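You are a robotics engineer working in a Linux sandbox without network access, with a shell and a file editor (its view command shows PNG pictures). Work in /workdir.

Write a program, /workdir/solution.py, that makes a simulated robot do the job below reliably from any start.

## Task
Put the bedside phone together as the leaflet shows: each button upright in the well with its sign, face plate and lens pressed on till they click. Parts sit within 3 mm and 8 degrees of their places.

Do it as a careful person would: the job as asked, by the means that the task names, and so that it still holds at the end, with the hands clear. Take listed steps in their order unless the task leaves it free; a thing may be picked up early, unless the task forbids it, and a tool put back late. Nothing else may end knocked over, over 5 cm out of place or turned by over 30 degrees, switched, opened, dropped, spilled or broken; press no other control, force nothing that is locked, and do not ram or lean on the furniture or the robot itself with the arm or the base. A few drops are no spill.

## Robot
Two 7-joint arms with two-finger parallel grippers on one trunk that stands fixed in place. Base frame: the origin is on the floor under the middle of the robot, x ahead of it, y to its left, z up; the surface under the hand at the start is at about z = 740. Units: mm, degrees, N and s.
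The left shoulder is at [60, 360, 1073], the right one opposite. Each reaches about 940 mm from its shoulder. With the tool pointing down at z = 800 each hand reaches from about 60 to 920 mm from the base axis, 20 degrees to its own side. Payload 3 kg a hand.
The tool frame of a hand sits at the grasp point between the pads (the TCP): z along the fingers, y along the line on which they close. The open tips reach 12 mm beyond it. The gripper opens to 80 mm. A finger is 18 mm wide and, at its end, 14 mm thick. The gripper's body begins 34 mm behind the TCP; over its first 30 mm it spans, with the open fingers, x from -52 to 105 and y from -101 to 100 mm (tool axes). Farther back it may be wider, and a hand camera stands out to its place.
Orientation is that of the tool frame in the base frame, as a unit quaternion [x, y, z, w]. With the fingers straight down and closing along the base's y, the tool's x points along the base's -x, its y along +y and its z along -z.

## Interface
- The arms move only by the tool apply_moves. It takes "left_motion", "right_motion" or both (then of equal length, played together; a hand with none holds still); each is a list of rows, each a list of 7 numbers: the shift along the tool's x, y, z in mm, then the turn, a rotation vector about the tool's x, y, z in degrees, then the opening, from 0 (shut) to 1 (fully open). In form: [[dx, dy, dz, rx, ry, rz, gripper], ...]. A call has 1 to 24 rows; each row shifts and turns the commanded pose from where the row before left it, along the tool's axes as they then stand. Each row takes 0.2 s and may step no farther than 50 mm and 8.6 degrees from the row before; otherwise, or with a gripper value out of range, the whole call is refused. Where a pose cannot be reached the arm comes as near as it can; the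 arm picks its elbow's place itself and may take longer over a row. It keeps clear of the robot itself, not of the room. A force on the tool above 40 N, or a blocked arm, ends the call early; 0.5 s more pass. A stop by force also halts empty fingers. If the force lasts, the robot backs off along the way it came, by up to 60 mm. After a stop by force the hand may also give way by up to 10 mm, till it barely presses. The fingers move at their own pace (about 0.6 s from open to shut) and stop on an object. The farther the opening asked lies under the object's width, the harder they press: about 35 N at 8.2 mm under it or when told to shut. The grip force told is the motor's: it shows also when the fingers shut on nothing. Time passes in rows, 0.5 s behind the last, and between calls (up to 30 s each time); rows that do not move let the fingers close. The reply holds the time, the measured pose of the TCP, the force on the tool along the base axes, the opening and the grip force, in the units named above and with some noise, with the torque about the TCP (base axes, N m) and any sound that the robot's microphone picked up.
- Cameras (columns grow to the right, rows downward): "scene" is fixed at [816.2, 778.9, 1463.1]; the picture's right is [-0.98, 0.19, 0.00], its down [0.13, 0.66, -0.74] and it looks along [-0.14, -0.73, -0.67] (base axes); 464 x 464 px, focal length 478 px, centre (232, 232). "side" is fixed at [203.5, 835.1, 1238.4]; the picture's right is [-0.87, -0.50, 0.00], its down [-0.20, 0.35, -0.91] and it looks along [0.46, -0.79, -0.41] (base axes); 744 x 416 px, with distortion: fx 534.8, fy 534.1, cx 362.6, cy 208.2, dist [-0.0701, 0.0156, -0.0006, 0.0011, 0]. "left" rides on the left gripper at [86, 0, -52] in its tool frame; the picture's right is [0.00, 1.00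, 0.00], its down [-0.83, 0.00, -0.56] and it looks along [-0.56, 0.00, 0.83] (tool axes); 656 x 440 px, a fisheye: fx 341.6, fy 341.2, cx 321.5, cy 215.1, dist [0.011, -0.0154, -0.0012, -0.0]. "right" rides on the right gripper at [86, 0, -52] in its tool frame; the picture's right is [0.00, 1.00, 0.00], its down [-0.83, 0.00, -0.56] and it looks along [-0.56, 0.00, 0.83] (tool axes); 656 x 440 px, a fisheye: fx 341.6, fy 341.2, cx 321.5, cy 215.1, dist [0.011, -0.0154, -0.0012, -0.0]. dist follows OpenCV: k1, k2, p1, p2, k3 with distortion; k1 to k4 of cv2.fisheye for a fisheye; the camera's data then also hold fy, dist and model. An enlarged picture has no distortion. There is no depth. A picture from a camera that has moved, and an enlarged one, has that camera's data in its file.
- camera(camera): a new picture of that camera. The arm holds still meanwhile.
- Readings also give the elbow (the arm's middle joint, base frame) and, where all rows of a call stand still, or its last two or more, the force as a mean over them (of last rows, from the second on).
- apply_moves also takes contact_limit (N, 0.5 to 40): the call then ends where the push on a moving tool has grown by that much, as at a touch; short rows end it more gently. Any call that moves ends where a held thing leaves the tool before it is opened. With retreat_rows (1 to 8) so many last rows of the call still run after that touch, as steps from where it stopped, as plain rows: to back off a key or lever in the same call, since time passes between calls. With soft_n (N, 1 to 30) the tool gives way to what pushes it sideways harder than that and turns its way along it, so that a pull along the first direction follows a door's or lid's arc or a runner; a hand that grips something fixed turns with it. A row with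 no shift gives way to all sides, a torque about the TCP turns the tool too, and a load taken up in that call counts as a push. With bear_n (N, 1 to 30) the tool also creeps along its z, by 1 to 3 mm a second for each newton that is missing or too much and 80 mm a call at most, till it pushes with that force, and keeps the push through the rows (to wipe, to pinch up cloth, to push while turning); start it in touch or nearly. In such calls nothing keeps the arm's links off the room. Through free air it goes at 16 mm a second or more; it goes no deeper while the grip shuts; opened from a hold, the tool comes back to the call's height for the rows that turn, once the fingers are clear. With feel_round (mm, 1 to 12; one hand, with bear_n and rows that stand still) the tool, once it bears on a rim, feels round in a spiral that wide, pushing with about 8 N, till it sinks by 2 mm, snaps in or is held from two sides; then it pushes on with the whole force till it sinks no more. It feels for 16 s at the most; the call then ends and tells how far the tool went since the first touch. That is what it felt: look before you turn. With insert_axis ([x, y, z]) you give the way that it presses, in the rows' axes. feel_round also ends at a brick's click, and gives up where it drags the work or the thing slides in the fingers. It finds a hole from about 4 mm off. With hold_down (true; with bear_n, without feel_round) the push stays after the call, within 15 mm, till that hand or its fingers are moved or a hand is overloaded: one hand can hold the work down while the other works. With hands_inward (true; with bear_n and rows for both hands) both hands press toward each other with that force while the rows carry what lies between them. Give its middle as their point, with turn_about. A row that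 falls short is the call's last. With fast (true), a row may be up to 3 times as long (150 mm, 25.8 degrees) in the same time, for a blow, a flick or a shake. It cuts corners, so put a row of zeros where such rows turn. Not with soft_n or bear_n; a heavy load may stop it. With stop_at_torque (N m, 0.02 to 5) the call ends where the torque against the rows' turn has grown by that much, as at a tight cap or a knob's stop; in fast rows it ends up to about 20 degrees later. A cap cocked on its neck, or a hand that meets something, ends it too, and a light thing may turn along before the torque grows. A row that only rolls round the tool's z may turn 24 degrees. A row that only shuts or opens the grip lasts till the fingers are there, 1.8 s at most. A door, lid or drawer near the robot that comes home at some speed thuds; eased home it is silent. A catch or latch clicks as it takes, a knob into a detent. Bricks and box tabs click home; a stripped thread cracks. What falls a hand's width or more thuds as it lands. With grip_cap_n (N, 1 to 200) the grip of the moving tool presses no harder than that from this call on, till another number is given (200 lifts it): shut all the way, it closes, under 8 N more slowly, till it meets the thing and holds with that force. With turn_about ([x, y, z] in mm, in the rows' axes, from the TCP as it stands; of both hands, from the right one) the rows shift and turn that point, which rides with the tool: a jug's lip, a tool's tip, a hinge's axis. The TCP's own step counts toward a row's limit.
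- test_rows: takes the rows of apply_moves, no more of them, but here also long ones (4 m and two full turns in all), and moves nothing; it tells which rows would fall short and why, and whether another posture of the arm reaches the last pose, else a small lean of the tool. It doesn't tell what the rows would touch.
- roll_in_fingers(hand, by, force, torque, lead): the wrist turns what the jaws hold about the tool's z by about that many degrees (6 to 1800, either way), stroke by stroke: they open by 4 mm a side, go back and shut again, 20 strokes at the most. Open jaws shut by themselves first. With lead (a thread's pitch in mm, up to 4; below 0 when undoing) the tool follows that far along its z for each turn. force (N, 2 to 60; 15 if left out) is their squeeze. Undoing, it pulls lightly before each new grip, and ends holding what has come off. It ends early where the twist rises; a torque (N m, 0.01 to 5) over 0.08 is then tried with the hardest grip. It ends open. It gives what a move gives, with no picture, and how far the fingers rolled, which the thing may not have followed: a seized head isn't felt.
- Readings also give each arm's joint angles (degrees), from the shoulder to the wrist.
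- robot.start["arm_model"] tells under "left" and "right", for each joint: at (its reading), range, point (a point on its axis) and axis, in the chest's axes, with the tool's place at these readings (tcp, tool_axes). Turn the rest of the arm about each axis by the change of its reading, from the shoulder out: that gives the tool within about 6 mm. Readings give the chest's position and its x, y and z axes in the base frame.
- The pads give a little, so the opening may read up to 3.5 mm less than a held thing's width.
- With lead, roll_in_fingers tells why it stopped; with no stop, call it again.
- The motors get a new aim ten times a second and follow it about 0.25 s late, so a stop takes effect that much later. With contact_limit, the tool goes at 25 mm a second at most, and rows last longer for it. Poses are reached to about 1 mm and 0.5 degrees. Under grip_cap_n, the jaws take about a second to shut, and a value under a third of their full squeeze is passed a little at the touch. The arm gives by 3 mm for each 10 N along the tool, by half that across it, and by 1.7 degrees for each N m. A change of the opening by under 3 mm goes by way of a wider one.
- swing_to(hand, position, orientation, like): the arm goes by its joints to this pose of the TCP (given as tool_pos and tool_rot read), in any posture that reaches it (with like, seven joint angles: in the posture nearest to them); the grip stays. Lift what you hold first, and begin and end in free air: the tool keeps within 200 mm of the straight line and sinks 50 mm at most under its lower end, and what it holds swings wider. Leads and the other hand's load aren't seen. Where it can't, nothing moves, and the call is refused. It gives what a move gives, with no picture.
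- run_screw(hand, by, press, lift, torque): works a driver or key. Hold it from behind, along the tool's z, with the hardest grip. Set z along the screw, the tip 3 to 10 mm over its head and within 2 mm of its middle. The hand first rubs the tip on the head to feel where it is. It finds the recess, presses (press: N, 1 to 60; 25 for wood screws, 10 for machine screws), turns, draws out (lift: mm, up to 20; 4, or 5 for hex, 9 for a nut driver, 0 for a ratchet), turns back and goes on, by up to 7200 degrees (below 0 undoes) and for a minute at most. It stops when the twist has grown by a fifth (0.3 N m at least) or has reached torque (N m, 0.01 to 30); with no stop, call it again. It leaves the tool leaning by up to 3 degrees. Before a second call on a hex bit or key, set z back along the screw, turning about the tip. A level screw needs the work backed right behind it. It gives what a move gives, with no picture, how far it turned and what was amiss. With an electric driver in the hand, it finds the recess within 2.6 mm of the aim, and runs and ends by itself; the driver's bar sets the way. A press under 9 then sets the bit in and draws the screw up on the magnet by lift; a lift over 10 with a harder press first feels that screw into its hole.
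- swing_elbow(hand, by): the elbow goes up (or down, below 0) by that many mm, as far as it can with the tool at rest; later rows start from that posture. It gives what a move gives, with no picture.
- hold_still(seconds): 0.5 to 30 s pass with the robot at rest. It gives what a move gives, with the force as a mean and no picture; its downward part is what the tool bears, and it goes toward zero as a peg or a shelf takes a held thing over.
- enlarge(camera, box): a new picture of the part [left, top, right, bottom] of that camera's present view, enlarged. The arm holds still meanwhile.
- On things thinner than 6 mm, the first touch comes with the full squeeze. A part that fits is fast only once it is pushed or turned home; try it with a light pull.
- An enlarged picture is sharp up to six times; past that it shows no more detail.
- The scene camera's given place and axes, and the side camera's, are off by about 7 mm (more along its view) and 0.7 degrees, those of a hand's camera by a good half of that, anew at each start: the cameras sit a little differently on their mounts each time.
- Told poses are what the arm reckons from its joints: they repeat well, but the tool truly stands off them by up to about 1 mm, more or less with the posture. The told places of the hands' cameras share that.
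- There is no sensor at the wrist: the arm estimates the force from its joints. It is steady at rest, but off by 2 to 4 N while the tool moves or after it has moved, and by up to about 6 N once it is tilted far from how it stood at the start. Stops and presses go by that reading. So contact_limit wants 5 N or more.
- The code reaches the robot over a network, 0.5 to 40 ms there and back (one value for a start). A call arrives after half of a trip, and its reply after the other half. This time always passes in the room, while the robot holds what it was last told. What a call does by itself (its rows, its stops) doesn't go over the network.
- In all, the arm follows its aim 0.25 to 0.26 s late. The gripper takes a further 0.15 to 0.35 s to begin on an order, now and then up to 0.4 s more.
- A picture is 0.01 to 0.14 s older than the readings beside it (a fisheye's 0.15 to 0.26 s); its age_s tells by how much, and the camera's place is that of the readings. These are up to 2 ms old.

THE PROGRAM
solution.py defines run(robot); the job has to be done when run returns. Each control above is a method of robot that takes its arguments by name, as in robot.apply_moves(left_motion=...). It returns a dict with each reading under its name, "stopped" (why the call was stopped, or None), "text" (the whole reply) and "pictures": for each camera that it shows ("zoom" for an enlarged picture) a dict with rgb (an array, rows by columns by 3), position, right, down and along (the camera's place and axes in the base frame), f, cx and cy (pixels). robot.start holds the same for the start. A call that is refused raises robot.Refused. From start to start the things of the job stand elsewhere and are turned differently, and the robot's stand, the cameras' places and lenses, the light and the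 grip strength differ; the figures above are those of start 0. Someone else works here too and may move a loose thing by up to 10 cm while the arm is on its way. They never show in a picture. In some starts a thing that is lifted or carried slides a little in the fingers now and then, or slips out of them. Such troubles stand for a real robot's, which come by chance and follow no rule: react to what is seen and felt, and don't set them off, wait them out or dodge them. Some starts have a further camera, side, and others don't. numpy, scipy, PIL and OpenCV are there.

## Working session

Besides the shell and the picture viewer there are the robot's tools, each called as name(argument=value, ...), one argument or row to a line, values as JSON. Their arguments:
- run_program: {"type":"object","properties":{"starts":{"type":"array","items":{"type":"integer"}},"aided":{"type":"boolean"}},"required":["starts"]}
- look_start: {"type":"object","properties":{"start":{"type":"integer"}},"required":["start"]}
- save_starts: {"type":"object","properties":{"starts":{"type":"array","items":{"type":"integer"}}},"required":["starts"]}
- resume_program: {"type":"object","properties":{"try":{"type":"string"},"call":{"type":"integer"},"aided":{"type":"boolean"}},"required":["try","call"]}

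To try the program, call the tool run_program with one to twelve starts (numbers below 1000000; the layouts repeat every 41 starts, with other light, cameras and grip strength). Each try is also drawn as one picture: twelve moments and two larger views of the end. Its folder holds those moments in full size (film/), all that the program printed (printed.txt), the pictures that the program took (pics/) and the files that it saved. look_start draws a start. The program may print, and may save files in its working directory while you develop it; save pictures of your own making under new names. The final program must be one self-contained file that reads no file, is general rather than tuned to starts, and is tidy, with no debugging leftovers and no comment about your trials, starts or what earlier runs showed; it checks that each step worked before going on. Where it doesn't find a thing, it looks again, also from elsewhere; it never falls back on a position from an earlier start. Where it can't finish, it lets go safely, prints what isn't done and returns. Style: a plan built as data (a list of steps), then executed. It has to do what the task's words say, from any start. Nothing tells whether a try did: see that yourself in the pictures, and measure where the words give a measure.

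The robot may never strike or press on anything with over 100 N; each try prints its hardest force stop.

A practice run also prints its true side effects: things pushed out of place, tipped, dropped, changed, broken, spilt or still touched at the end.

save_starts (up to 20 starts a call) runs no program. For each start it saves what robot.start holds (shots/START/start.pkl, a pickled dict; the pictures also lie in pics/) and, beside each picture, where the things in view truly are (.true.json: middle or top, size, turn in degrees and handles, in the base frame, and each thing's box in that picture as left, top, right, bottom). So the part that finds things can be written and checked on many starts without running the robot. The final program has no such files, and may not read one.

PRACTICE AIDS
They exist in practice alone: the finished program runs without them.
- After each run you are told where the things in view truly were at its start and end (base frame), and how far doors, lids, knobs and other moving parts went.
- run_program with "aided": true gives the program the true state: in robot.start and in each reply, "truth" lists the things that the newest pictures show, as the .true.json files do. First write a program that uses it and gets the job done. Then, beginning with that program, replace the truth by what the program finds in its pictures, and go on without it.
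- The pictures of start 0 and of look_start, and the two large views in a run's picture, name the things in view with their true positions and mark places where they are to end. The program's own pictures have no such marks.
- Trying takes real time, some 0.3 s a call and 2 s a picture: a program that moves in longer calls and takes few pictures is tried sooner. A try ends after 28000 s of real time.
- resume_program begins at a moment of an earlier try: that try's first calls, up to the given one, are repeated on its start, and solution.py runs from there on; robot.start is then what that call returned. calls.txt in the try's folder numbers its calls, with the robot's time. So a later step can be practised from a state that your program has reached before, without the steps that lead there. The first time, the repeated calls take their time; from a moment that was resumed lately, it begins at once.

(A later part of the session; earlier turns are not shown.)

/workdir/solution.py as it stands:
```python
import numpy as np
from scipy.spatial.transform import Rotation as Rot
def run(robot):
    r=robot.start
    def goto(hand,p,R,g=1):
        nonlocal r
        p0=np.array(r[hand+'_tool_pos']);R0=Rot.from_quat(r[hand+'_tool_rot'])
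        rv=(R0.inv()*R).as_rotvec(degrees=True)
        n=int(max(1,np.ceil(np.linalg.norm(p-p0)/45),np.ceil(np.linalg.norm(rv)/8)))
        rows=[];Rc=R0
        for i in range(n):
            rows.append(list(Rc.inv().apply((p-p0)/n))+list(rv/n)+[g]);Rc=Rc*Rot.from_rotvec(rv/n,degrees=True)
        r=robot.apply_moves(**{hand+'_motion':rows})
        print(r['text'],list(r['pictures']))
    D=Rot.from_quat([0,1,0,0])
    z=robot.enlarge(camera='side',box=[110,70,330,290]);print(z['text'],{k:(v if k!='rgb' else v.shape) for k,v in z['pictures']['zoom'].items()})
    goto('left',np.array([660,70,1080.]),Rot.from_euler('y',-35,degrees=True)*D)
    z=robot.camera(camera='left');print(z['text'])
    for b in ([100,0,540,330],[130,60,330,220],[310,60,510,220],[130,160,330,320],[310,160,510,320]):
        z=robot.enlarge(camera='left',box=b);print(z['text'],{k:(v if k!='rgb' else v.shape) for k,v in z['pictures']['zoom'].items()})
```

View /workdir/pics/a.png

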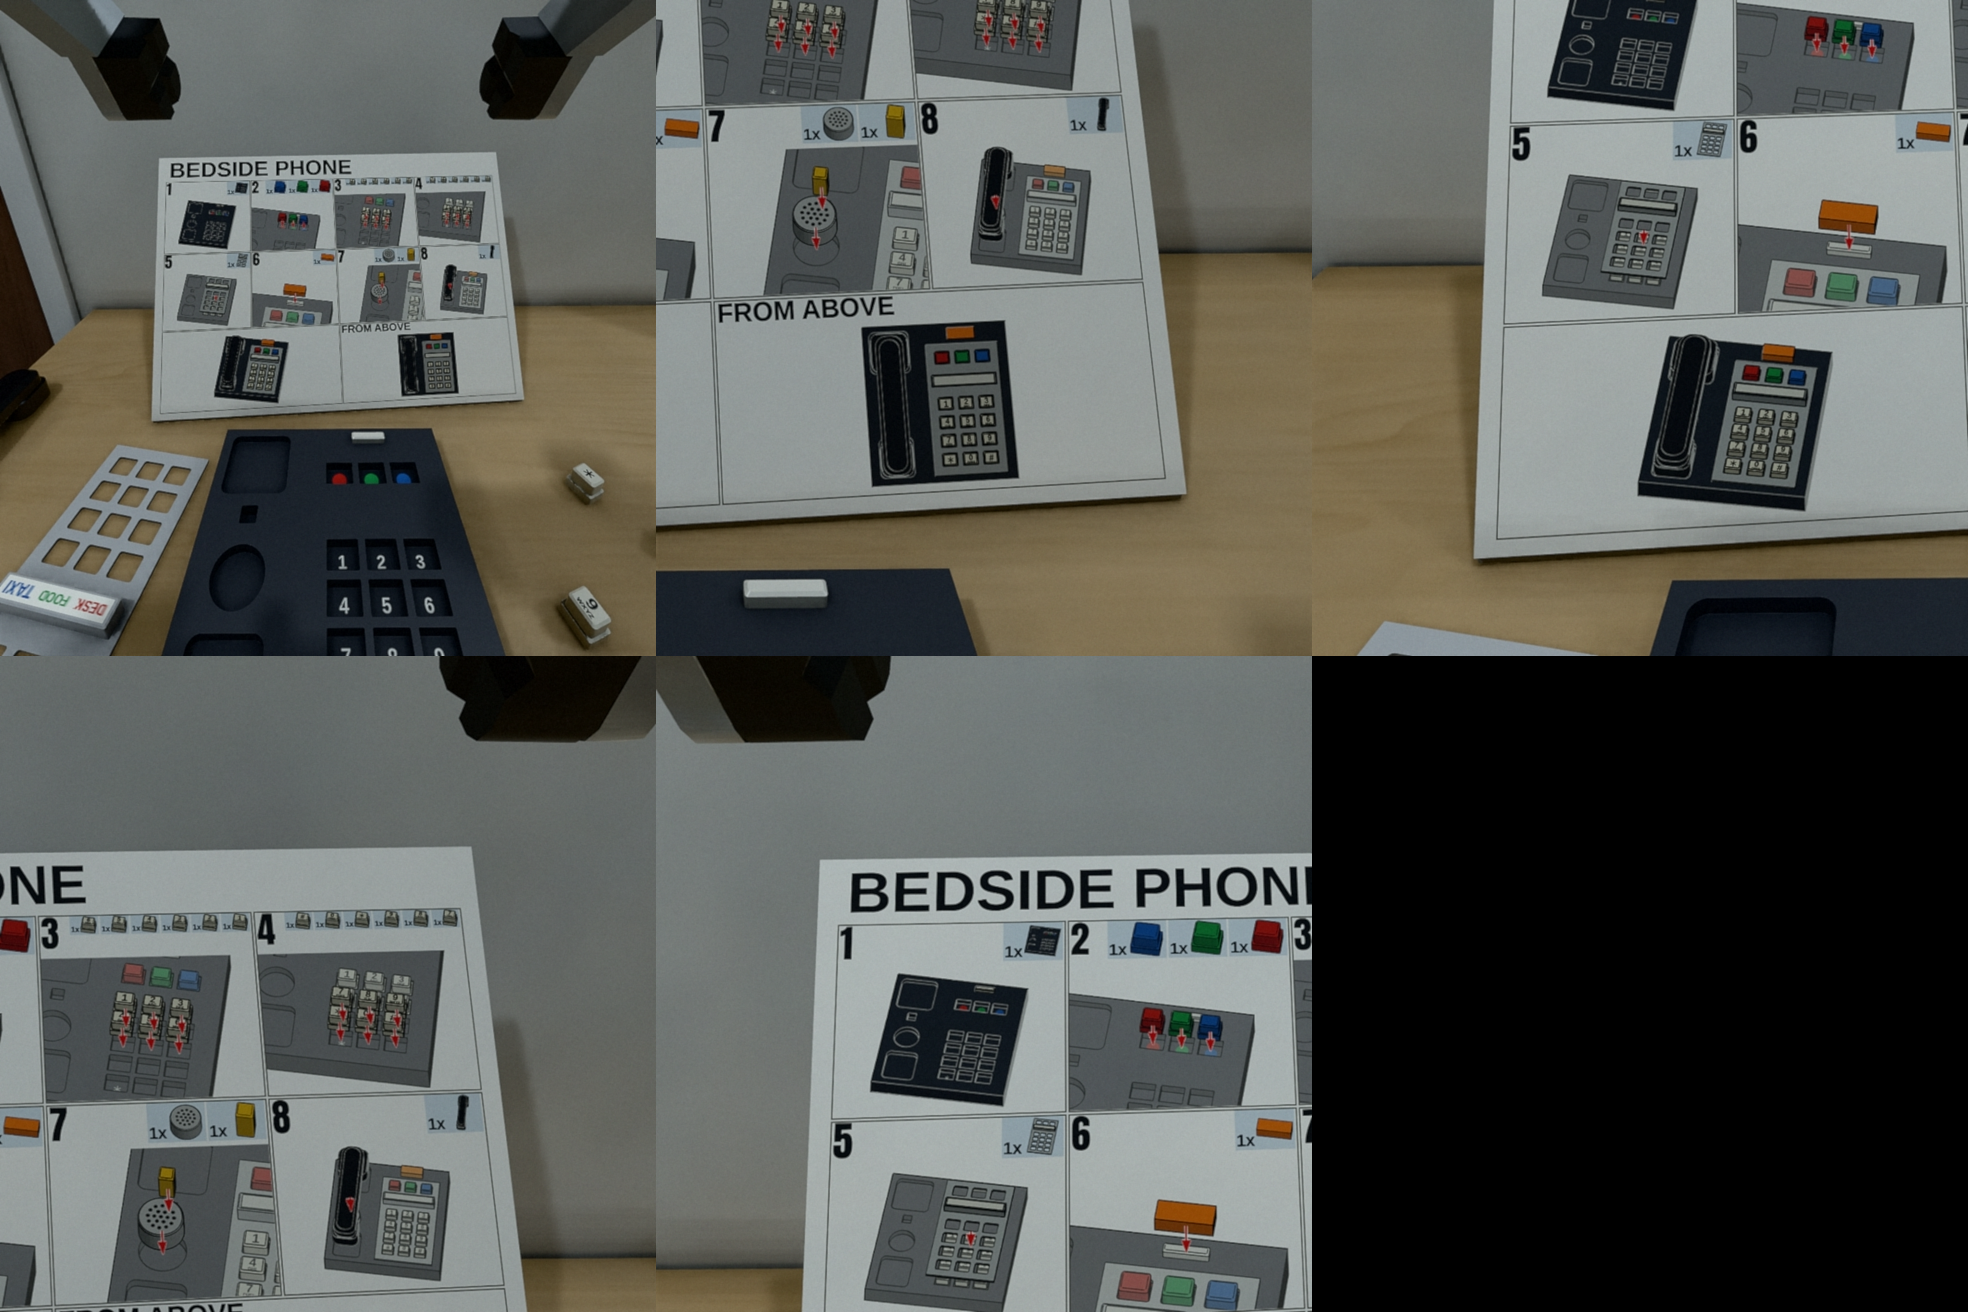

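```bash
cd /workdir; mkdir -p dev; cat > dev/util.py <<'E'
import numpy as np, cv2, json, pickle
from PIL import Image
def project(pic,P):
    P=np.asarray(P,float)-np.asarray(pic['position'])
    x=P@np.asarray(pic['right']);y=P@np.asarray(pic['down']);z=P@np.asarray(pic['along'])
    fy=pic.get('fy',pic['f'])
    if pic.get('model')=='fisheye':
        r=np.hypot(x,y)+1e-9;t=np.arctan2(r,z);k=pic['dist'];t2=t*t
        s=t*(1+t2*(k[0]+t2*(k[1]+t2*(k[2]+t2*k[3]))))/r
        s=np.where(t<1.3,s,1e3)
        a,b=x*s,y*s
    else:
        z=np.maximum(z,1e-3);a,b=x/z,y/z
        if 'dist' in pic:
            k=pic['dist'];r2=a*a+b*b;s=1+r2*(k[0]+r2*(k[1]+r2*k[4]))
            a,b=a*s+2*k[2]*a*b+k[3]*(r2+2*a*a),b*s+k[2]*(r2+2*b*b)+2*k[3]*a*b
    return np.stack([pic['f']*a+pic['cx'],fy*b+pic['cy']],-1)
def ortho(pic,x0,x1,y0,y1,z,res):
    xs=np.arange(x1,x0,-res);ys=np.arange(y1,y0,-res)
    X,Y=np.meshgrid(xs,ys,indexing='ij')
    uv=project(pic,np.stack([X,Y,np.full_like(X,z,dtype=float)],-1)).astype(np.float32)
    return cv2.remap(pic['rgb'],uv[...,0],uv[...,1],cv2.INTER_CUBIC)
def load(f):
    f=f.replace('.png','').replace('.json','')
    d=json.load(open(f+'.json'));d['rgb']=np.array(Image.open(f+'.png').convert('RGB'))
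    for k in ('position','right','down','along'): d[k]=np.array(d[k])
    return d
def sheet(ims,n,out,labels=None):
    h=max(i.shape[0] for i in ims);w=max(i.shape[1] for i in ims)
    W=np.zeros((h*((len(ims)+n-1)//n),w*n,3),np.uint8)
    for i,im in enumerate(ims):
        if im.ndim==2: im=np.dstack([im]*3)
        im=np.ascontiguousarray(np.clip(im,0,255).astype(np.uint8))
        if labels: cv2.putText(im,str(labels[i]),(3,14),0,0.5,(255,255,0),1)
        W[h*(i//n):h*(i//n)+im.shape[0],w*(i%n):w*(i%n)+im.shape[1]]=im
    Image.fromarray(W).save(out)
E
python3 -c "
import sys;sys.path.insert(0,'dev')
from util import *
ims=[]
for s in range(20):
    st=pickle.load(open(f'shots/{s}/start.pkl','rb'))
    a=ortho(st['pictures']['left'],300,1000,0,600,750,2.5)
    b=ortho(st['pictures']['right'],300,1000,-600,0,750,2.5)
    ims.append(np.hstack([a,b])*1.3)
    t=json.load(open(f'shots/{s}/pics/000_scene.true.json'))['things']
    c=np.array([x['centre'] for x in t])
    from scipy.spatial.distance import pdist
    print(s,st['left_tool_pos'],st['right_tool_pos'],st['chest position'],c.min(0),c.max(0),pdist(c).min().round(),set(x['tilt'] for x in t),t[0]['foot_top_z'],t[0]['size'], st['pictures']['left']['f'],st['pictures']['right']['f'], st['pictures']['left']['rgb'].shape)
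sheet(ims,4,'pics/a.png',list(range(20)))
"
```

```text
0 [497.6, 141.3, 1054.5] [482.1, -290.9, 1007.6] [-0.0, -0.1, 1072.9] [ 504. -312.  751.] [786. 183. 752.] 49.0 {0} [740.0, 762.0] [22.0, 18.0, 22.0] 341.6 341.6 (440, 656, 3)
1 [534.1, 248.5, 1022.4] [489.0, -229.1, 1000.5] [0.0, -0.1, 1073.0] [ 425. -293.  751.] [815. 178. 752.] 44.0 {0} [740.0, 762.0] [22.0, 18.0, 22.0] 341.6 341.6 (440, 656, 3)
2 [666.8, 188.2, 1055.7] [574.0, -296.3, 1028.6] [-0.1, 0.1, 1073.1] [ 385. -359.  751.] [693.  76. 752.] 54.0 {0} [740.0, 762.0] [22.0, 18.0, 22.0] 341.6 341.6 (440, 656, 3)
3 [545.7, 331.5, 1073.7] [537.3, -148.1, 1080.9] [-0.2, 0.0, 1072.9] [ 501. -309.  751.] [876. 226. 752.] 39.0 {0} [740.0, 762.0] [22.0, 18.0, 22.0] 341.6 341.6 (440, 656, 3)
4 [575.5, 246.4, 1014.8] [565.4, -254.6, 1036.7] [0.1, 0.1, 1072.9] [ 486. -396.  751.] [878.  91. 752.] 48.0 {0} [740.0, 762.0] [22.0, 18.0, 22.0] 341.6 341.6 (440, 656, 3)
5 [639.3, 266.4, 1090.1] [479.9, -282.5, 1016.0] [-0.1, -0.0, 1072.9] [ 543. -453.  751.] [920. 266. 752.] 54.0 {0} [740.0, 762.0] [22.0, 18.0, 22.0] 341.6 341.6 (440, 656, 3)
6 [525.2, 283.6, 986.8] [529.9, -254.4, 1042.7] [-0.2, -0.0, 1072.8] [ 384. -317.  751.] [728. 267. 752.] 48.0 {0} [740.0, 762.0] [22.0, 18.0, 22.0] 341.6 341.6 (440, 656, 3)
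7 [508.5, 256.7, 1021.0] [603.2, -279.6, 1060.5] [-0.2, 0.1, 1073.1] [ 529. -293.  751.] [817. 138. 752.] 42.0 {0} [740.0, 762.0] [22.0, 18.0, 22.0] 341.6 341.6 (440, 656, 3)
8 [526.4, 162.9, 1083.5] [546.4, -284.0, 1031.9] [0.0, 0.1, 1072.9] [ 554. -398.  751.] [866. -15. 752.] 38.0 {0} [740.0, 762.0] [22.0, 18.0, 22.0] 341.6 341.6 (440, 656, 3)
9 [570.8, 303.4, 1094.6] [545.1, -224.9, 1065.7] [0.1, -0.0, 1072.9] [ 541. -305.  751.] [853. 269. 752.] 52.0 {0} [740.0, 762.0] [22.0, 18.0, 22.0] 341.6 341.6 (440, 656, 3)
10 [505.7, 200.3, 1035.4] [484.1, -263.2, 1035.2] [-0.0, 0.0, 1073.1] [ 542. -407.  751.] [905. 193. 752.] 44.0 {0} [740.0, 762.0] [22.0, 18.0, 22.0] 341.6 341.6 (440, 656, 3)
11 [574.5, 194.9, 987.5] [521.1, -272.3, 998.9] [-0.0, -0.1, 1073.0] [ 452. -253.  751.] [909. 168. 752.] 47.0 {0} [740.0, 762.0] [22.0, 18.0, 22.0] 341.6 341.6 (440, 656, 3)
12 [637.5, -8.3, 1025.9] [508.0, -384.3, 1038.3] [-0.1, -0.1, 1072.8] [ 453. -481.  751.] [751.  37. 752.] 43.0 {0} [740.0, 762.0] [22.0, 18.0, 22.0] 341.6 341.6 (440, 656, 3)
13 [532.6, 24.1, 989.6] [406.0, -394.3, 992.5] [0.1, -0.1, 1073.0] [ 484. -415.  751.] [803. -34. 752.] 51.0 {0} [740.0, 762.0] [22.0, 18.0, 22.0] 341.6 341.6 (440, 656, 3)
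14 [540.0, 266.7, 1092.6] [581.3, -181.0, 1039.4] [-0.0, -0.2, 1073.0] [ 447. -368.  751.] [717. 297. 752.] 53.0 {0} [740.0, 762.0] [22.0, 18.0, 22.0] 341.6 341.6 (440, 656, 3)
15 [550.2, 254.3, 1069.2] [539.6, -197.7, 1028.8] [0.3, -0.2, 1073.0] [ 597. -325.  751.] [926. 267. 752.] 55.0 {0} [740.0, 762.0] [22.0, 18.0, 22.0] 341.6 341.6 (440, 656, 3)
16 [607.6, 35.5, 1041.7] [545.1, -357.9, 988.2] [0.1, -0.0, 1073.0] [ 472. -393.  751.] [858.  62. 752.] 41.0 {0} [740.0, 762.0] [22.0, 18.0, 22.0] 341.6 341.6 (440, 656, 3)
17 [518.2, 177.0, 992.5] [591.7, -328.0, 1087.5] [-0.0, -0.1, 1073.2] [ 502. -446.  751.] [829.   4. 752.] 47.0 {0} [740.0, 762.0] [22.0, 18.0, 22.0] 341.6 341.6 (440, 656, 3)
18 [599.8, 147.6, 1088.0] [585.3, -247.6, 1087.2] [-0.0, 0.1, 1072.8] [ 546. -351.  751.] [818. 187. 752.] 53.0 {0} [740.0, 762.0] [22.0, 18.0, 22.0] 341.6 341.6 (440, 656, 3)
19 [527.8, 125.3, 1010.4] [467.9, -286.9, 1001.7] [0.1, -0.1, 1073.0] [ 536. -413.  751.] [866. 262. 752.] 48.0 {0} [740.0, 762.0] [22.0, 18.0, 22.0] 341.6 341.6 (440, 656, 3)
```

View /workdir/pics/a.png

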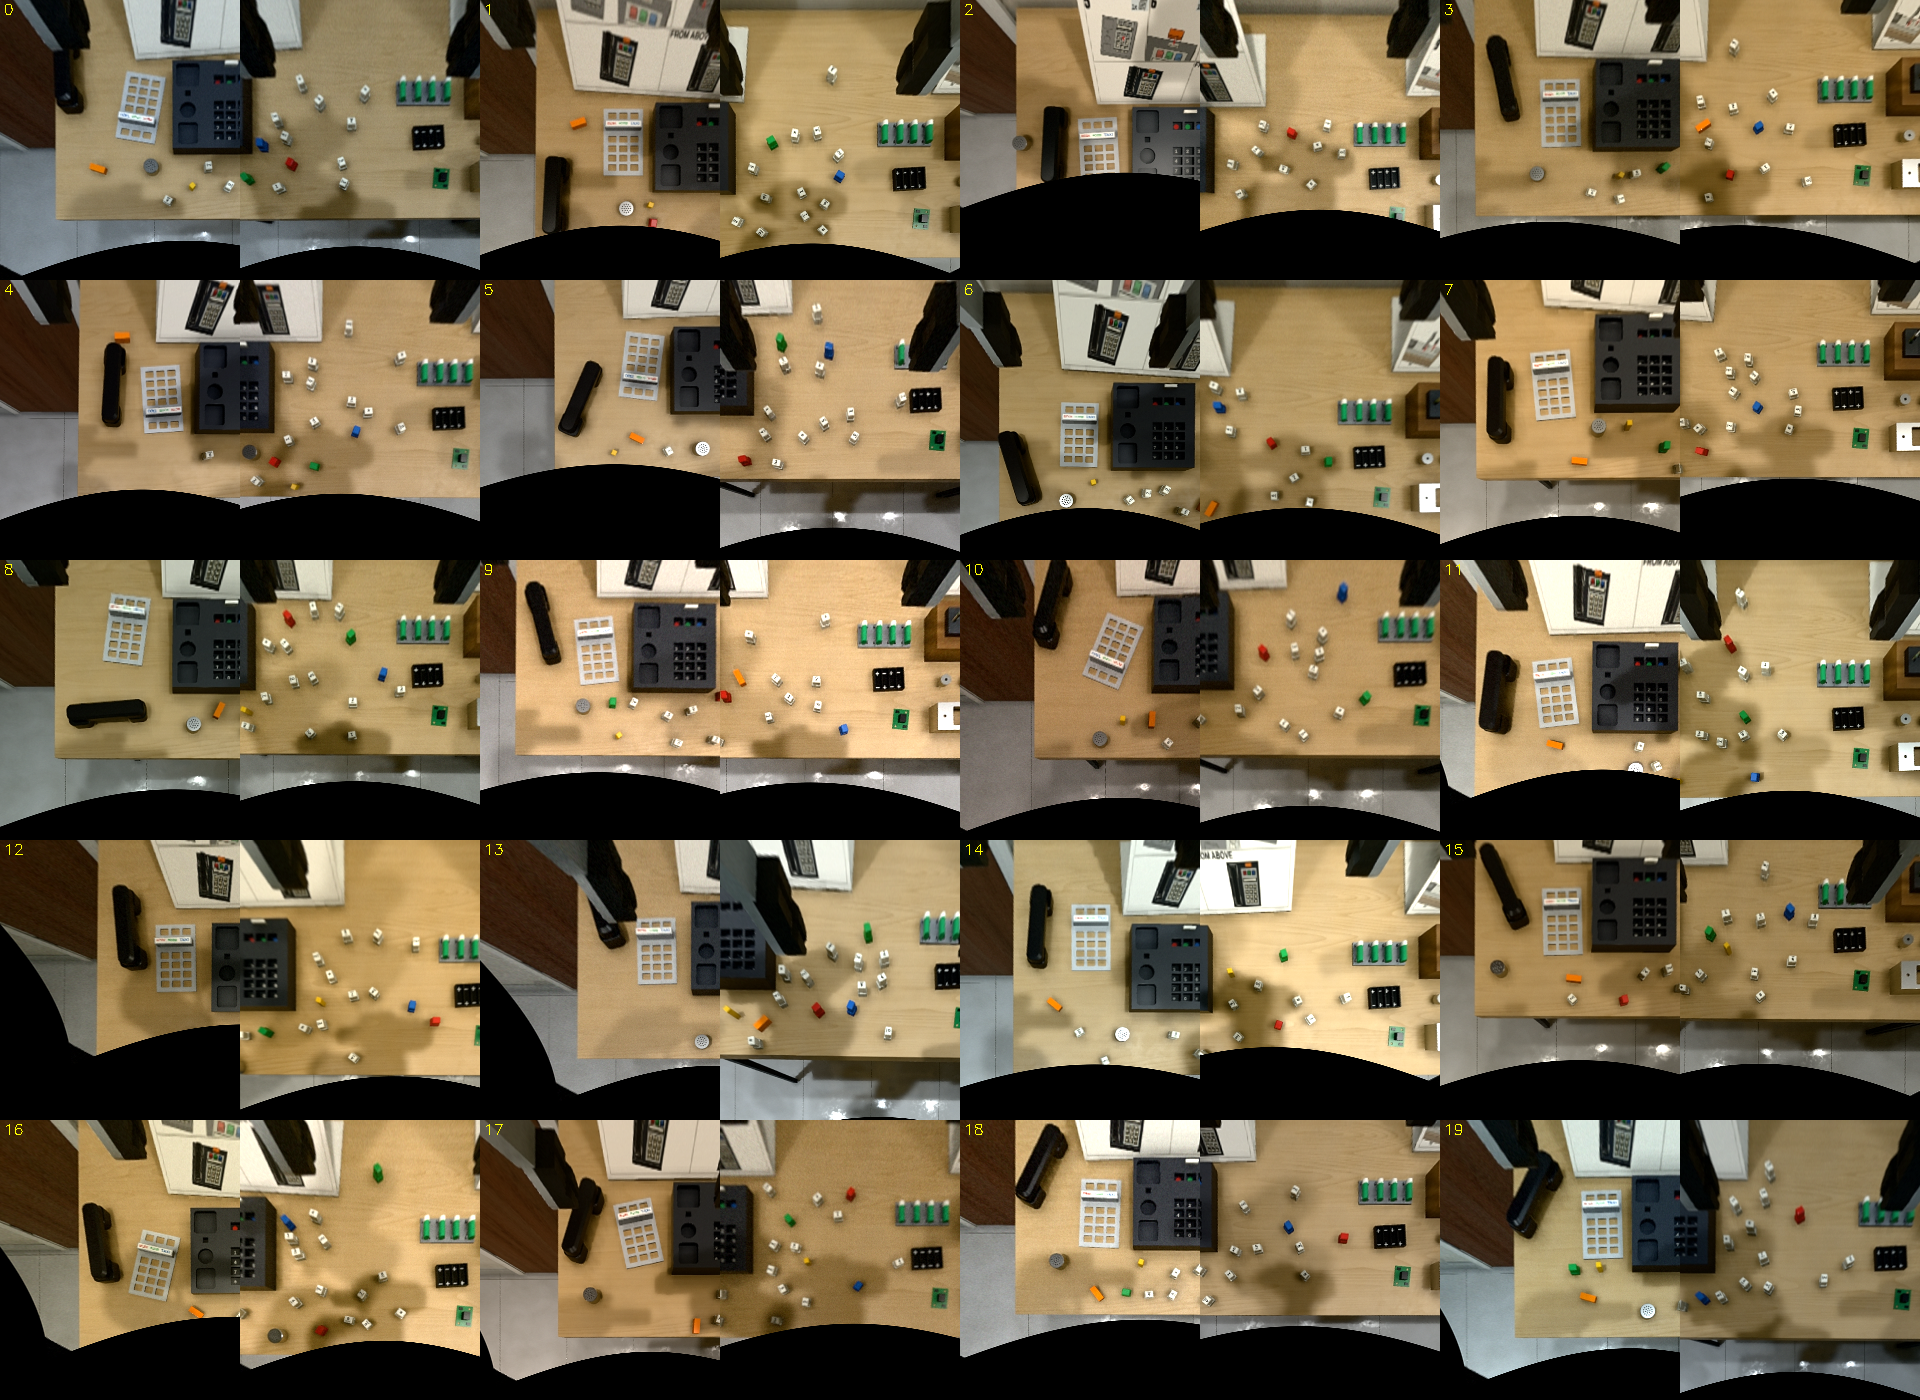

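```bash
cd /workdir; cat > dev/head.py <<'E'
import numpy as np, cv2, json, pickle
from scipy.spatial.transform import Rotation as Rot
DOWN=Rot.from_quat([0,1,0,0])
def project(pic,P):
    P=np.asarray(P,float)-np.asarray(pic['position'])
    x=P@np.asarray(pic['right']);y=P@np.asarray(pic['down']);z=P@np.asarray(pic['along'])
    fy=pic.get('fy',pic['f'])
    r=np.hypot(x,y)+1e-9;t=np.arctan2(r,z);k=pic['dist'];t2=t*t
    s=t*(1+t2*(k[0]+t2*(k[1]+t2*(k[2]+t2*k[3]))))/r
    return np.stack([pic['f']*x*s+pic['cx'],fy*y*s+pic['cy']],-1)
def ori(yaw,tilt=0):
    return Rot.from_euler('z',yaw,degrees=True)*Rot.from_euler('y',tilt,degrees=True)*DOWN
class Bot:
    def __init__(s,robot):
        s.robot=robot;s.r=robot.start;s.log=[]
    def pose(s,hand): return np.array(s.r[hand+'_tool_pos']),Rot.from_quat(s.r[hand+'_tool_rot'])
    def goto(s,hand,p,R,g=1,still=2,**kw):
        p=np.array(p,float);p0,R0=s.pose(hand)
        rv=(R0.inv()*R).as_rotvec(degrees=True)
        n=int(max(1,np.ceil(np.linalg.norm(p-p0)/40),np.ceil(np.linalg.norm(rv)/8)))
        rows=[];Rc=R0
        for i in range(n):
            rows.append(list(Rc.inv().apply((p-p0)/n))+list(rv/n)+[g]);Rc=Rc*Rot.from_rotvec(rv/n,degrees=True)
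        rows+=[[0]*6+[g]]*still
        for i in range(0,len(rows),24):
            s.r=s.robot.apply_moves(**{hand+'_motion':rows[i:i+24]},**kw)
        p1,R1=s.pose(hand)
        print('goto',hand,p.round(1),'err',(p1-p).round(1),(R1*R.inv()).as_rotvec(degrees=True).round(2),s.r['stopped'],s.r[hand+'_joint angles'],s.r[hand+'_wrist_force'],s.r[hand+'_opening'],s.r['clock'])
    def cam(s,hand):
        p,R=s.pose(hand);c=dict(s.robot.start['pictures'][hand])
        c.update(position=p+R.apply([86,0,-52]),right=R.apply([0,1,0]),down=R.apply([-.8265,0,-.5629]),along=R.apply([-.5629,0,.8265]))
        return c
    def look(s,hand,P,size,tag=''):
        c=s.cam(hand);u,v=project(c,P);h=size/2*c['f']/np.linalg.norm(np.array(P)-c['position'])
        box=[max(0,u-h),max(0,v-h),min(656,u+h),min(440,v+h)]
        try: z=s.robot.enlarge(camera=hand,box=[int(round(b)) for b in box])
        except s.robot.Refused as e: print('refused',e,box);return
        pic=z['pictures']['zoom'];pic.update(tag=tag,hand=hand,tool=s.pose(hand)[0],quat=s.pose(hand)[1].as_quat(),truth=z.get('truth'),q=s.r[hand+'_joint angles'])
        print('look',tag,z['text'][:12],[k for k in z if k not in('text','pictures')],[t['name'] for t in z.get('truth',[])])
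        s.log.append(pic);return pic
    def view(s,hand,P,d,yaw,tilt,off=0):
        R=ori(yaw,tilt);a=np.radians(34.3+off)
        c=np.array(P)-d*R.apply([-np.sin(a),0,np.cos(a)])
        s.goto(hand,c-R.apply([86,0,-52]),R)
        s.r=s.robot.hold_still(seconds=1)
    def save(s): pickle.dump(s.log,open('log.pkl','wb'))
E
cat dev/head.py - > solution.py <<'E'
def run(robot):
    b=Bot(robot);h='left'
    B=[722,65,765]
    for yaw,tilt,d,off in [(0,20,300,-10),(0,0,260,0),(-45,0,300,-10),(-90,0,330,-10),(45,0,300,-10),(0,34,230,0)]:
        b.view(h,B,d,yaw,tilt,off);b.look(h,B,240,'base');b.look(h,[690,30,765],130,'keys')
    for name,P,sz in [('plate',[722,245,745],210),('handset',[800,430,770],260),('lens',[578,355,748],70),('sounder',[582,222,750],60),('plunger',[537,124,752],50),('six',[504,183,751],50)]:
        for yaw,tilt in [(0,34),(0,-20),(-70,-10)]:
            b.view(h,P,280 if sz>100 else 180,yaw,tilt);b.look(h,P,sz,name)
    b.save()
E
```

```text
(no output)
```

run_program(
  starts=[0],
  aided=true,
)

```text
start 0: the program ran to its end; ended at 100 s after 78 calls; force stops 0; side effects: none; picture: runs/004_start0/film.png
truly, at the start (base frame, mm): one button middle [533.0, -102.0, 751.0], turned -67.0 degrees; two button middle [688.0, -279.0, 751.0], turned 92.0 degrees; three button middle [542.0, -260.0, 751.0], turned 153.0 degrees; four button middle [654.0, -120.0, 751.0], turned -21.0 degrees; five button middle [592.0, -255.0, 751.0], turned -161.0 degrees; six button middle [504.0, 183.0, 751.0], turned 59.0 degrees; seven button middle [586.0, 85.0, 751.0], turned -174.0 degrees; eight button middle [740.0, -202.0, 751.0], turned 138.0 degrees; nine button middle [698.0, -98.0, 751.0], turned -163.0 degrees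; star button middle [786.0, -157.0, 751.0], turned -157.0 degrees; zero button middle [538.0, 34.0, 751.0], turned -31.0 degrees; hash button middle [762.0, -312.0, 751.0], turned 141.0 degrees; red service button middle [592.0, -131.0, 751.0], turned -26.0 degrees; green service button middle [557.0, -23.0, 751.0], turned -146.0 degrees; blue service button middle [639.0, -60.0, 751.0], turned 0.0 degrees; hook plunger middle [537.0, 124.0, 752.0], turned 47.0 degrees
truly, at the end (base frame, mm): one button middle [533.0, -102.0, 751.0], turned -67.0 degrees; two button middle [688.0, -279.0, 751.0], turned 92.0 degrees; three button middle [542.0, -260.0, 751.0], turned 153.0 degrees; four button middle [654.0, -120.0, 751.0], turned -21.0 degrees; five button middle [592.0, -255.0, 751.0], turned -161.0 degrees; six button middle [504.0, 183.0, 751.0], turned 59.0 degrees; seven button middle [586.0, 85.0, 751.0], turned -174.0 degrees; eight button middle [740.0, -202.0, 751.0], turned 138.0 degrees; nine button middle [698.0, -98.0, 751.0], turned -163.0 degrees; star button middle [786.0, -157.0, 751.0], turned -157.0 degrees; zero button middle [538.0, 34.0, 751.0], turned -31.0 degrees; hash button middle [762.0, -312.0, 751.0], turned 141.0 degrees; red service button middle [592.0, -131.0, 751.0], turned -26.0 degrees; green service button middle [557.0, -23.0, 751.0], turned -146.0 degrees; blue service button middle [639.0, -60.0, 751.0], turned 0.0 degrees; hook plunger middle [537.0, 124.0, 752.0], turned 47.0 degrees
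0.1  0.5] [-0.17 -0.04  0.32] None [3.6, 16.6, 18.9, 141.4, -73.0, 12.8, 91.7] [-1.3, -0.9, 1.1] 80.0 81.3
look plunger 6.81 times;  ['stopped', '6.81 times; it has an f, cx and cy of its own', 'truth'] ['one button', 'two button', 'three button', 'four button', 'five button', 'six button', 'seven button', 'eight button', 'nine button', 'star button', 'zero button', 'hash button', 'red service button', 'green service button', 'blue service button', 'hook plunger']
goto left [526.1 154.1 844.5] err [ 0.1 -0.5  0.4] [-0.24 -0.33  0.06] None [-39.0, 30.5, 55.4, 137.4, -42.6, 24.0, -19.7] [-1.8, 0.8, -0.7] 80.0 85.7
look plunger 6.81 times;  ['stopped', '6.81 times; it has an f, cx and cy of its own', 'truth'] ['one button', 'two button', 'three button', 'four button', 'five button', 'six button', 'seven button', 'eight button', 'nine button', 'star button', 'zero button', 'hash button', 'red service button', 'green service button', 'blue service button', 'hook plunger']
goto left [545.3 183.  839.8] err [-0.3 -0.1 -0.2] [-0.03  0.08 -0.11] None [-19.7, 40.8, 40.5, 106.3, -14.1, 75.0, 28.6] [-1.2, 0.7, 2.0] 80.0 90.4
look six 6.81 times;  ['stopped', '6.81 times; it has an f, cx and cy of its own', 'truth'] ['one button', 'two button', 'three button', 'four button', 'five button', 'six button', 'seven button', 'eight button', 'nine button', 'star button', 'zero button', 'hash button', 'red service button', 'green service button', 'blue service button', 'hook plunger']
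goto left [456.4 183.  836.6] err [-0.3 -0.5 -0.8] [-0.13  0.19  0.09] None [-0.8, 11.4, 15.7, 149.1, -85.4, 7.8, 98.1] [-1.7, 2.7, 1.3] 80.0 94.4
look six 6.81 times;  ['stopped', '6.81 times; it has an f, cx and cy of its own', 'truth'] ['one button', 'two button', 'three button', 'four button', 'five button', 'six button', 'seven button', 'eight button', 'nine button', 'star button', 'zero button', 'hash button', 'red service button', 'green service button', 'blue service button', 'hook plunger']
goto left [493.1 213.1 843.5] err [0.4 0.  0.6] [ 0.38 -0.07 -0.04] None [-52.5, 25.3, 61.3, 146.7, -40.9, 20.8, -26.1] [-1.9, -0.5, 1.4] 80.0 98.7
look six 6.81 times;  ['stopped', '6.81 times; it has an f, cx and cy of its own', 'truth'] ['one button', 'two button', 'three button', 'four button', 'five button', 'six button', 'seven button', 'eight button', 'nine button', 'star button', 'zero button', 'hash button', 'red service button', 'green service button', 'blue service button', 'hook plunger']
```

```bash
cd /workdir; ls runs/004_start0; grep -v '^look' runs/004_start0/printed.txt | cut -c1-200; grep '^look' runs/004_start0/printed.txt | awk '{print $2,$3,NF}' | tr '\n' ';'; python3 -c "
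import sys;sys.path.insert(0,'dev')
from util import *
L=pickle.load(open('runs/004_start0/log.pkl','rb'))
g=lambda p:255*(p['rgb'][::-1,::-1]/255.)**0.65
sheet([g(L[i]) for i in (0,4,6,10,3,11)],3,'pics/a.png')
sheet([g(p) for p in L[12:18]],3,'pics/b.png')
sheet([cv2.resize(g(p),(480,480)) for p in L[18:]],3,'pics/c.png')
"
```

```text
calls.txt
film
film.png
log.pkl
pics
printed.txt
solution.py
goto left [762.5  65.  985.9] err [-29.9   9.1   6.9] [-0.02 -2.28 -0.11] None [20.2, 66.3, 3.5, 22.5, 3.5, 107.7, 22.5] [-0.8, 0.2, 2.6] 80.0 2.7
goto left [661.5  65.  927.8] err [ 0.2 -0.1  0.4] [0.   0.   0.11] None [22.6, 29.8, 4.0, 98.2, -2.5, 52.0, 27.7] [-1.7, 0.0, 1.7] 80.0 6.5
goto left [695.5  91.5 986.4] err [-0.3 -0.7 -0.1] [-0.04 -0.11  0.08] None [14.1, 29.6, 10.8, 90.0, -6.2, 60.9, -18.4] [-1.9, 1.9, 1.3] 80.0 10.2
goto left [ 722.   114.8 1013.8] err [0.5 0.5 0.1] [0.16 0.   0.08] None [7.1, 32.2, 17.1, 82.7, -10.0, 66.7, -64.1] [0.0, 0.7, 0.2] 80.0 14.0
goto left [695.5  38.5 986.4] err [-0.9 -0.5  0.6] [-0.13  0.32  0.03] None [28.8, 33.6, -2.5, 82.8, 1.8, 63.8, 70.9] [-2.7, -0.3, 0.4] 80.0 19.9
goto left [763.   65.  903.8] err [-29.8 -10.6  35.4] [  5.53 -13.89  18.47] None [19.8, 65.9, 4.9, 31.5, 6.1, 99.3, 42.1] [-1.6, 0.6, 3.2] 80.0 23.2
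goto left [762.8 245.  933.8] err [ -27.3 -161.6    4.5] [  5.03 -11.88  16.05] None [17.7, 69.6, 5.9, 24.9, 5.0, 104.8, 38.2] [-1.4, -0.2, 0.9] 80.0 25.8
goto left [593.2 245.  888.9] err [ 0.2  0.5 -0.2] [-0.05  0.3  -0.36] None [8.2, 12.9, 1.5, 140.0, -24.0, 8.3, 32.4] [-0.3, -3.0, -0.3] 80.0 30.1
goto left [687.2 340.7 909.1] err [-0.4  0.7  0.1] [-0.34 -0.26  0.14] None [-33.8, 28.3, 35.6, 112.9, -9.6, 40.4, -64.7] [-1.2, 0.5, 0.5] 80.0 34.4
goto left [840.8 430.  958.8] err [-54.6 -32.7 -17.3] [ -9.52 -13.82 -23.61] None [-6.9, 66.1, 15.2, 31.1, -15.8, 103.2, -24.9] [-1.8, 2.2, 1.1] 80.0 38.4
goto left [671.2 430.  913.9] err [-0.7  0.5 -0.1] [ 0.21 -0.04  0.15] None [-26.9, 19.1, 19.1, 127.3, -11.8, 15.1, 1.2] [-1.6, 1.6, 1.7] 80.0 42.4
goto left [765.2 525.7 934.1] err [ 0.4 -0.2 -0.2] [-0.23  0.06 -0.14] None [-41.6, 44.7, 35.2, 82.0, -16.0, 59.3, -76.9] [-1.5, 1.3, 2.6] 80.0 46.7
goto left [619.3 355.  836.8] err [-0.6  0.5 -0.1] [ 0.3  -0.03 -0.21] None [-16.2, 42.1, 20.1, 93.2, -12.1, 81.6, 8.5] [-2.3, 1.2, 3.6] 80.0 51.5
goto left [530.4 355.  833.6] err [ 0.1 -0.2  0.8] [-0.43 -0.04 -0.19] None [1.9, 15.2, -8.5, 151.7, -34.7, -8.2, 29.2] [-2.0, 1.3, 1.1] 80.0 55.5
goto left [567.1 385.1 840.5] err [ 0.4  0.2 -0.2] [ 0.05 -0.12  0.05] None [-68.0, 34.2, 58.0, 135.3, -39.6, 29.9, -49.7] [-0.6, -0.8, -0.1] 80.0 59.8
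goto left [623.3 222.  838.8] err [-0.5 -0.4 -1.3] [0.03 0.19 0.11] None [-17.7, 50.7, 37.8, 87.4, -18.7, 84.8, 25.1] [0.0, 1.1, 2.8] 80.0 64.5
goto left [534.4 222.  835.6] err [0.4 0.6 0.3] [0.11 0.19 0.02] None [-7.5, 17.8, 15.2, 141.0, -73.7, 7.1, 78.5] [-1.7, -1.1, 1.3] 80.0 68.5
goto left [571.1 252.1 842.5] err [ 0.1 -0.3  0.8] [-0.06  0.09 -0.23] None [-51.9, 35.1, 57.2, 133.6, -42.9, 29.0, -32.6] [-2.5, -0.9, 1.4] 80.0 72.8
goto left [578.3 124.  840.8] err [-0.3  0.2 -0.8] [ 0.19 -0.06 -0.18] None [-12.3, 48.8, 40.6, 93.2, -15.7, 80.0, 33.0] [-0.2, 2.3, 3.1] 80.0 77.5
goto left [489.4 124.  837.6] err [ 0.3 -0.1  0.5] [-0.17 -0.04  0.32] None [3.6, 16.6, 18.9, 141.4, -73.0, 12.8, 91.7] [-1.3, -0.9, 1.1] 80.0 81.3
goto left [526.1 154.1 844.5] err [ 0.1 -0.5  0.4] [-0.24 -0.33  0.06] None [-39.0, 30.5, 55.4, 137.4, -42.6, 24.0, -19.7] [-1.8, 0.8, -0.7] 80.0 85.7
goto left [545.3 183.  839.8] err [-0.3 -0.1 -0.2] [-0.03  0.08 -0.11] None [-19.7, 40.8, 40.5, 106.3, -14.1, 75.0, 28.6] [-1.2, 0.7, 2.0] 80.0 90.4
goto left [456.4 183.  836.6] err [-0.3 -0.5 -0.8] [-0.13  0.19  0.09] None [-0.8, 11.4, 15.7, 149.1, -85.4, 7.8, 98.1] [-1.7, 2.7, 1.3] 80.0 94.4
goto left [493.1 213.1 843.5] err [0.4 0.  0.6] [ 0.38 -0.07 -0.04] None [-52.5, 25.3, 61.3, 146.7, -40.9, 20.8, -26.1] [-1.9, -0.5, 1.4] 80.0 98.7
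base 2.14 53;keys 4.06 53;base 1.77 53;keys 3.30 53;base 1.99 53;keys 4.09 53;base 2.27 53;keys 4.94 53;base 2.01 53;keys 3.61 53;base 1.74 53;keys 3.35 53;plate 2.08 53;plate 2.32 53;plate 2.32 53;handset 1.37 53;handset 1.76 53;handset 1.76 53;lens 4.80 53;lens 4.81 53;lens 4.80 53;sounder 5.60 53;sounder 5.64 53;sounder 5.65 53;plunger 6.75 53;plunger 6.81 53;plunger 6.81 53;six 6.81 53;six 6.81 53;six 6.81 53;
```

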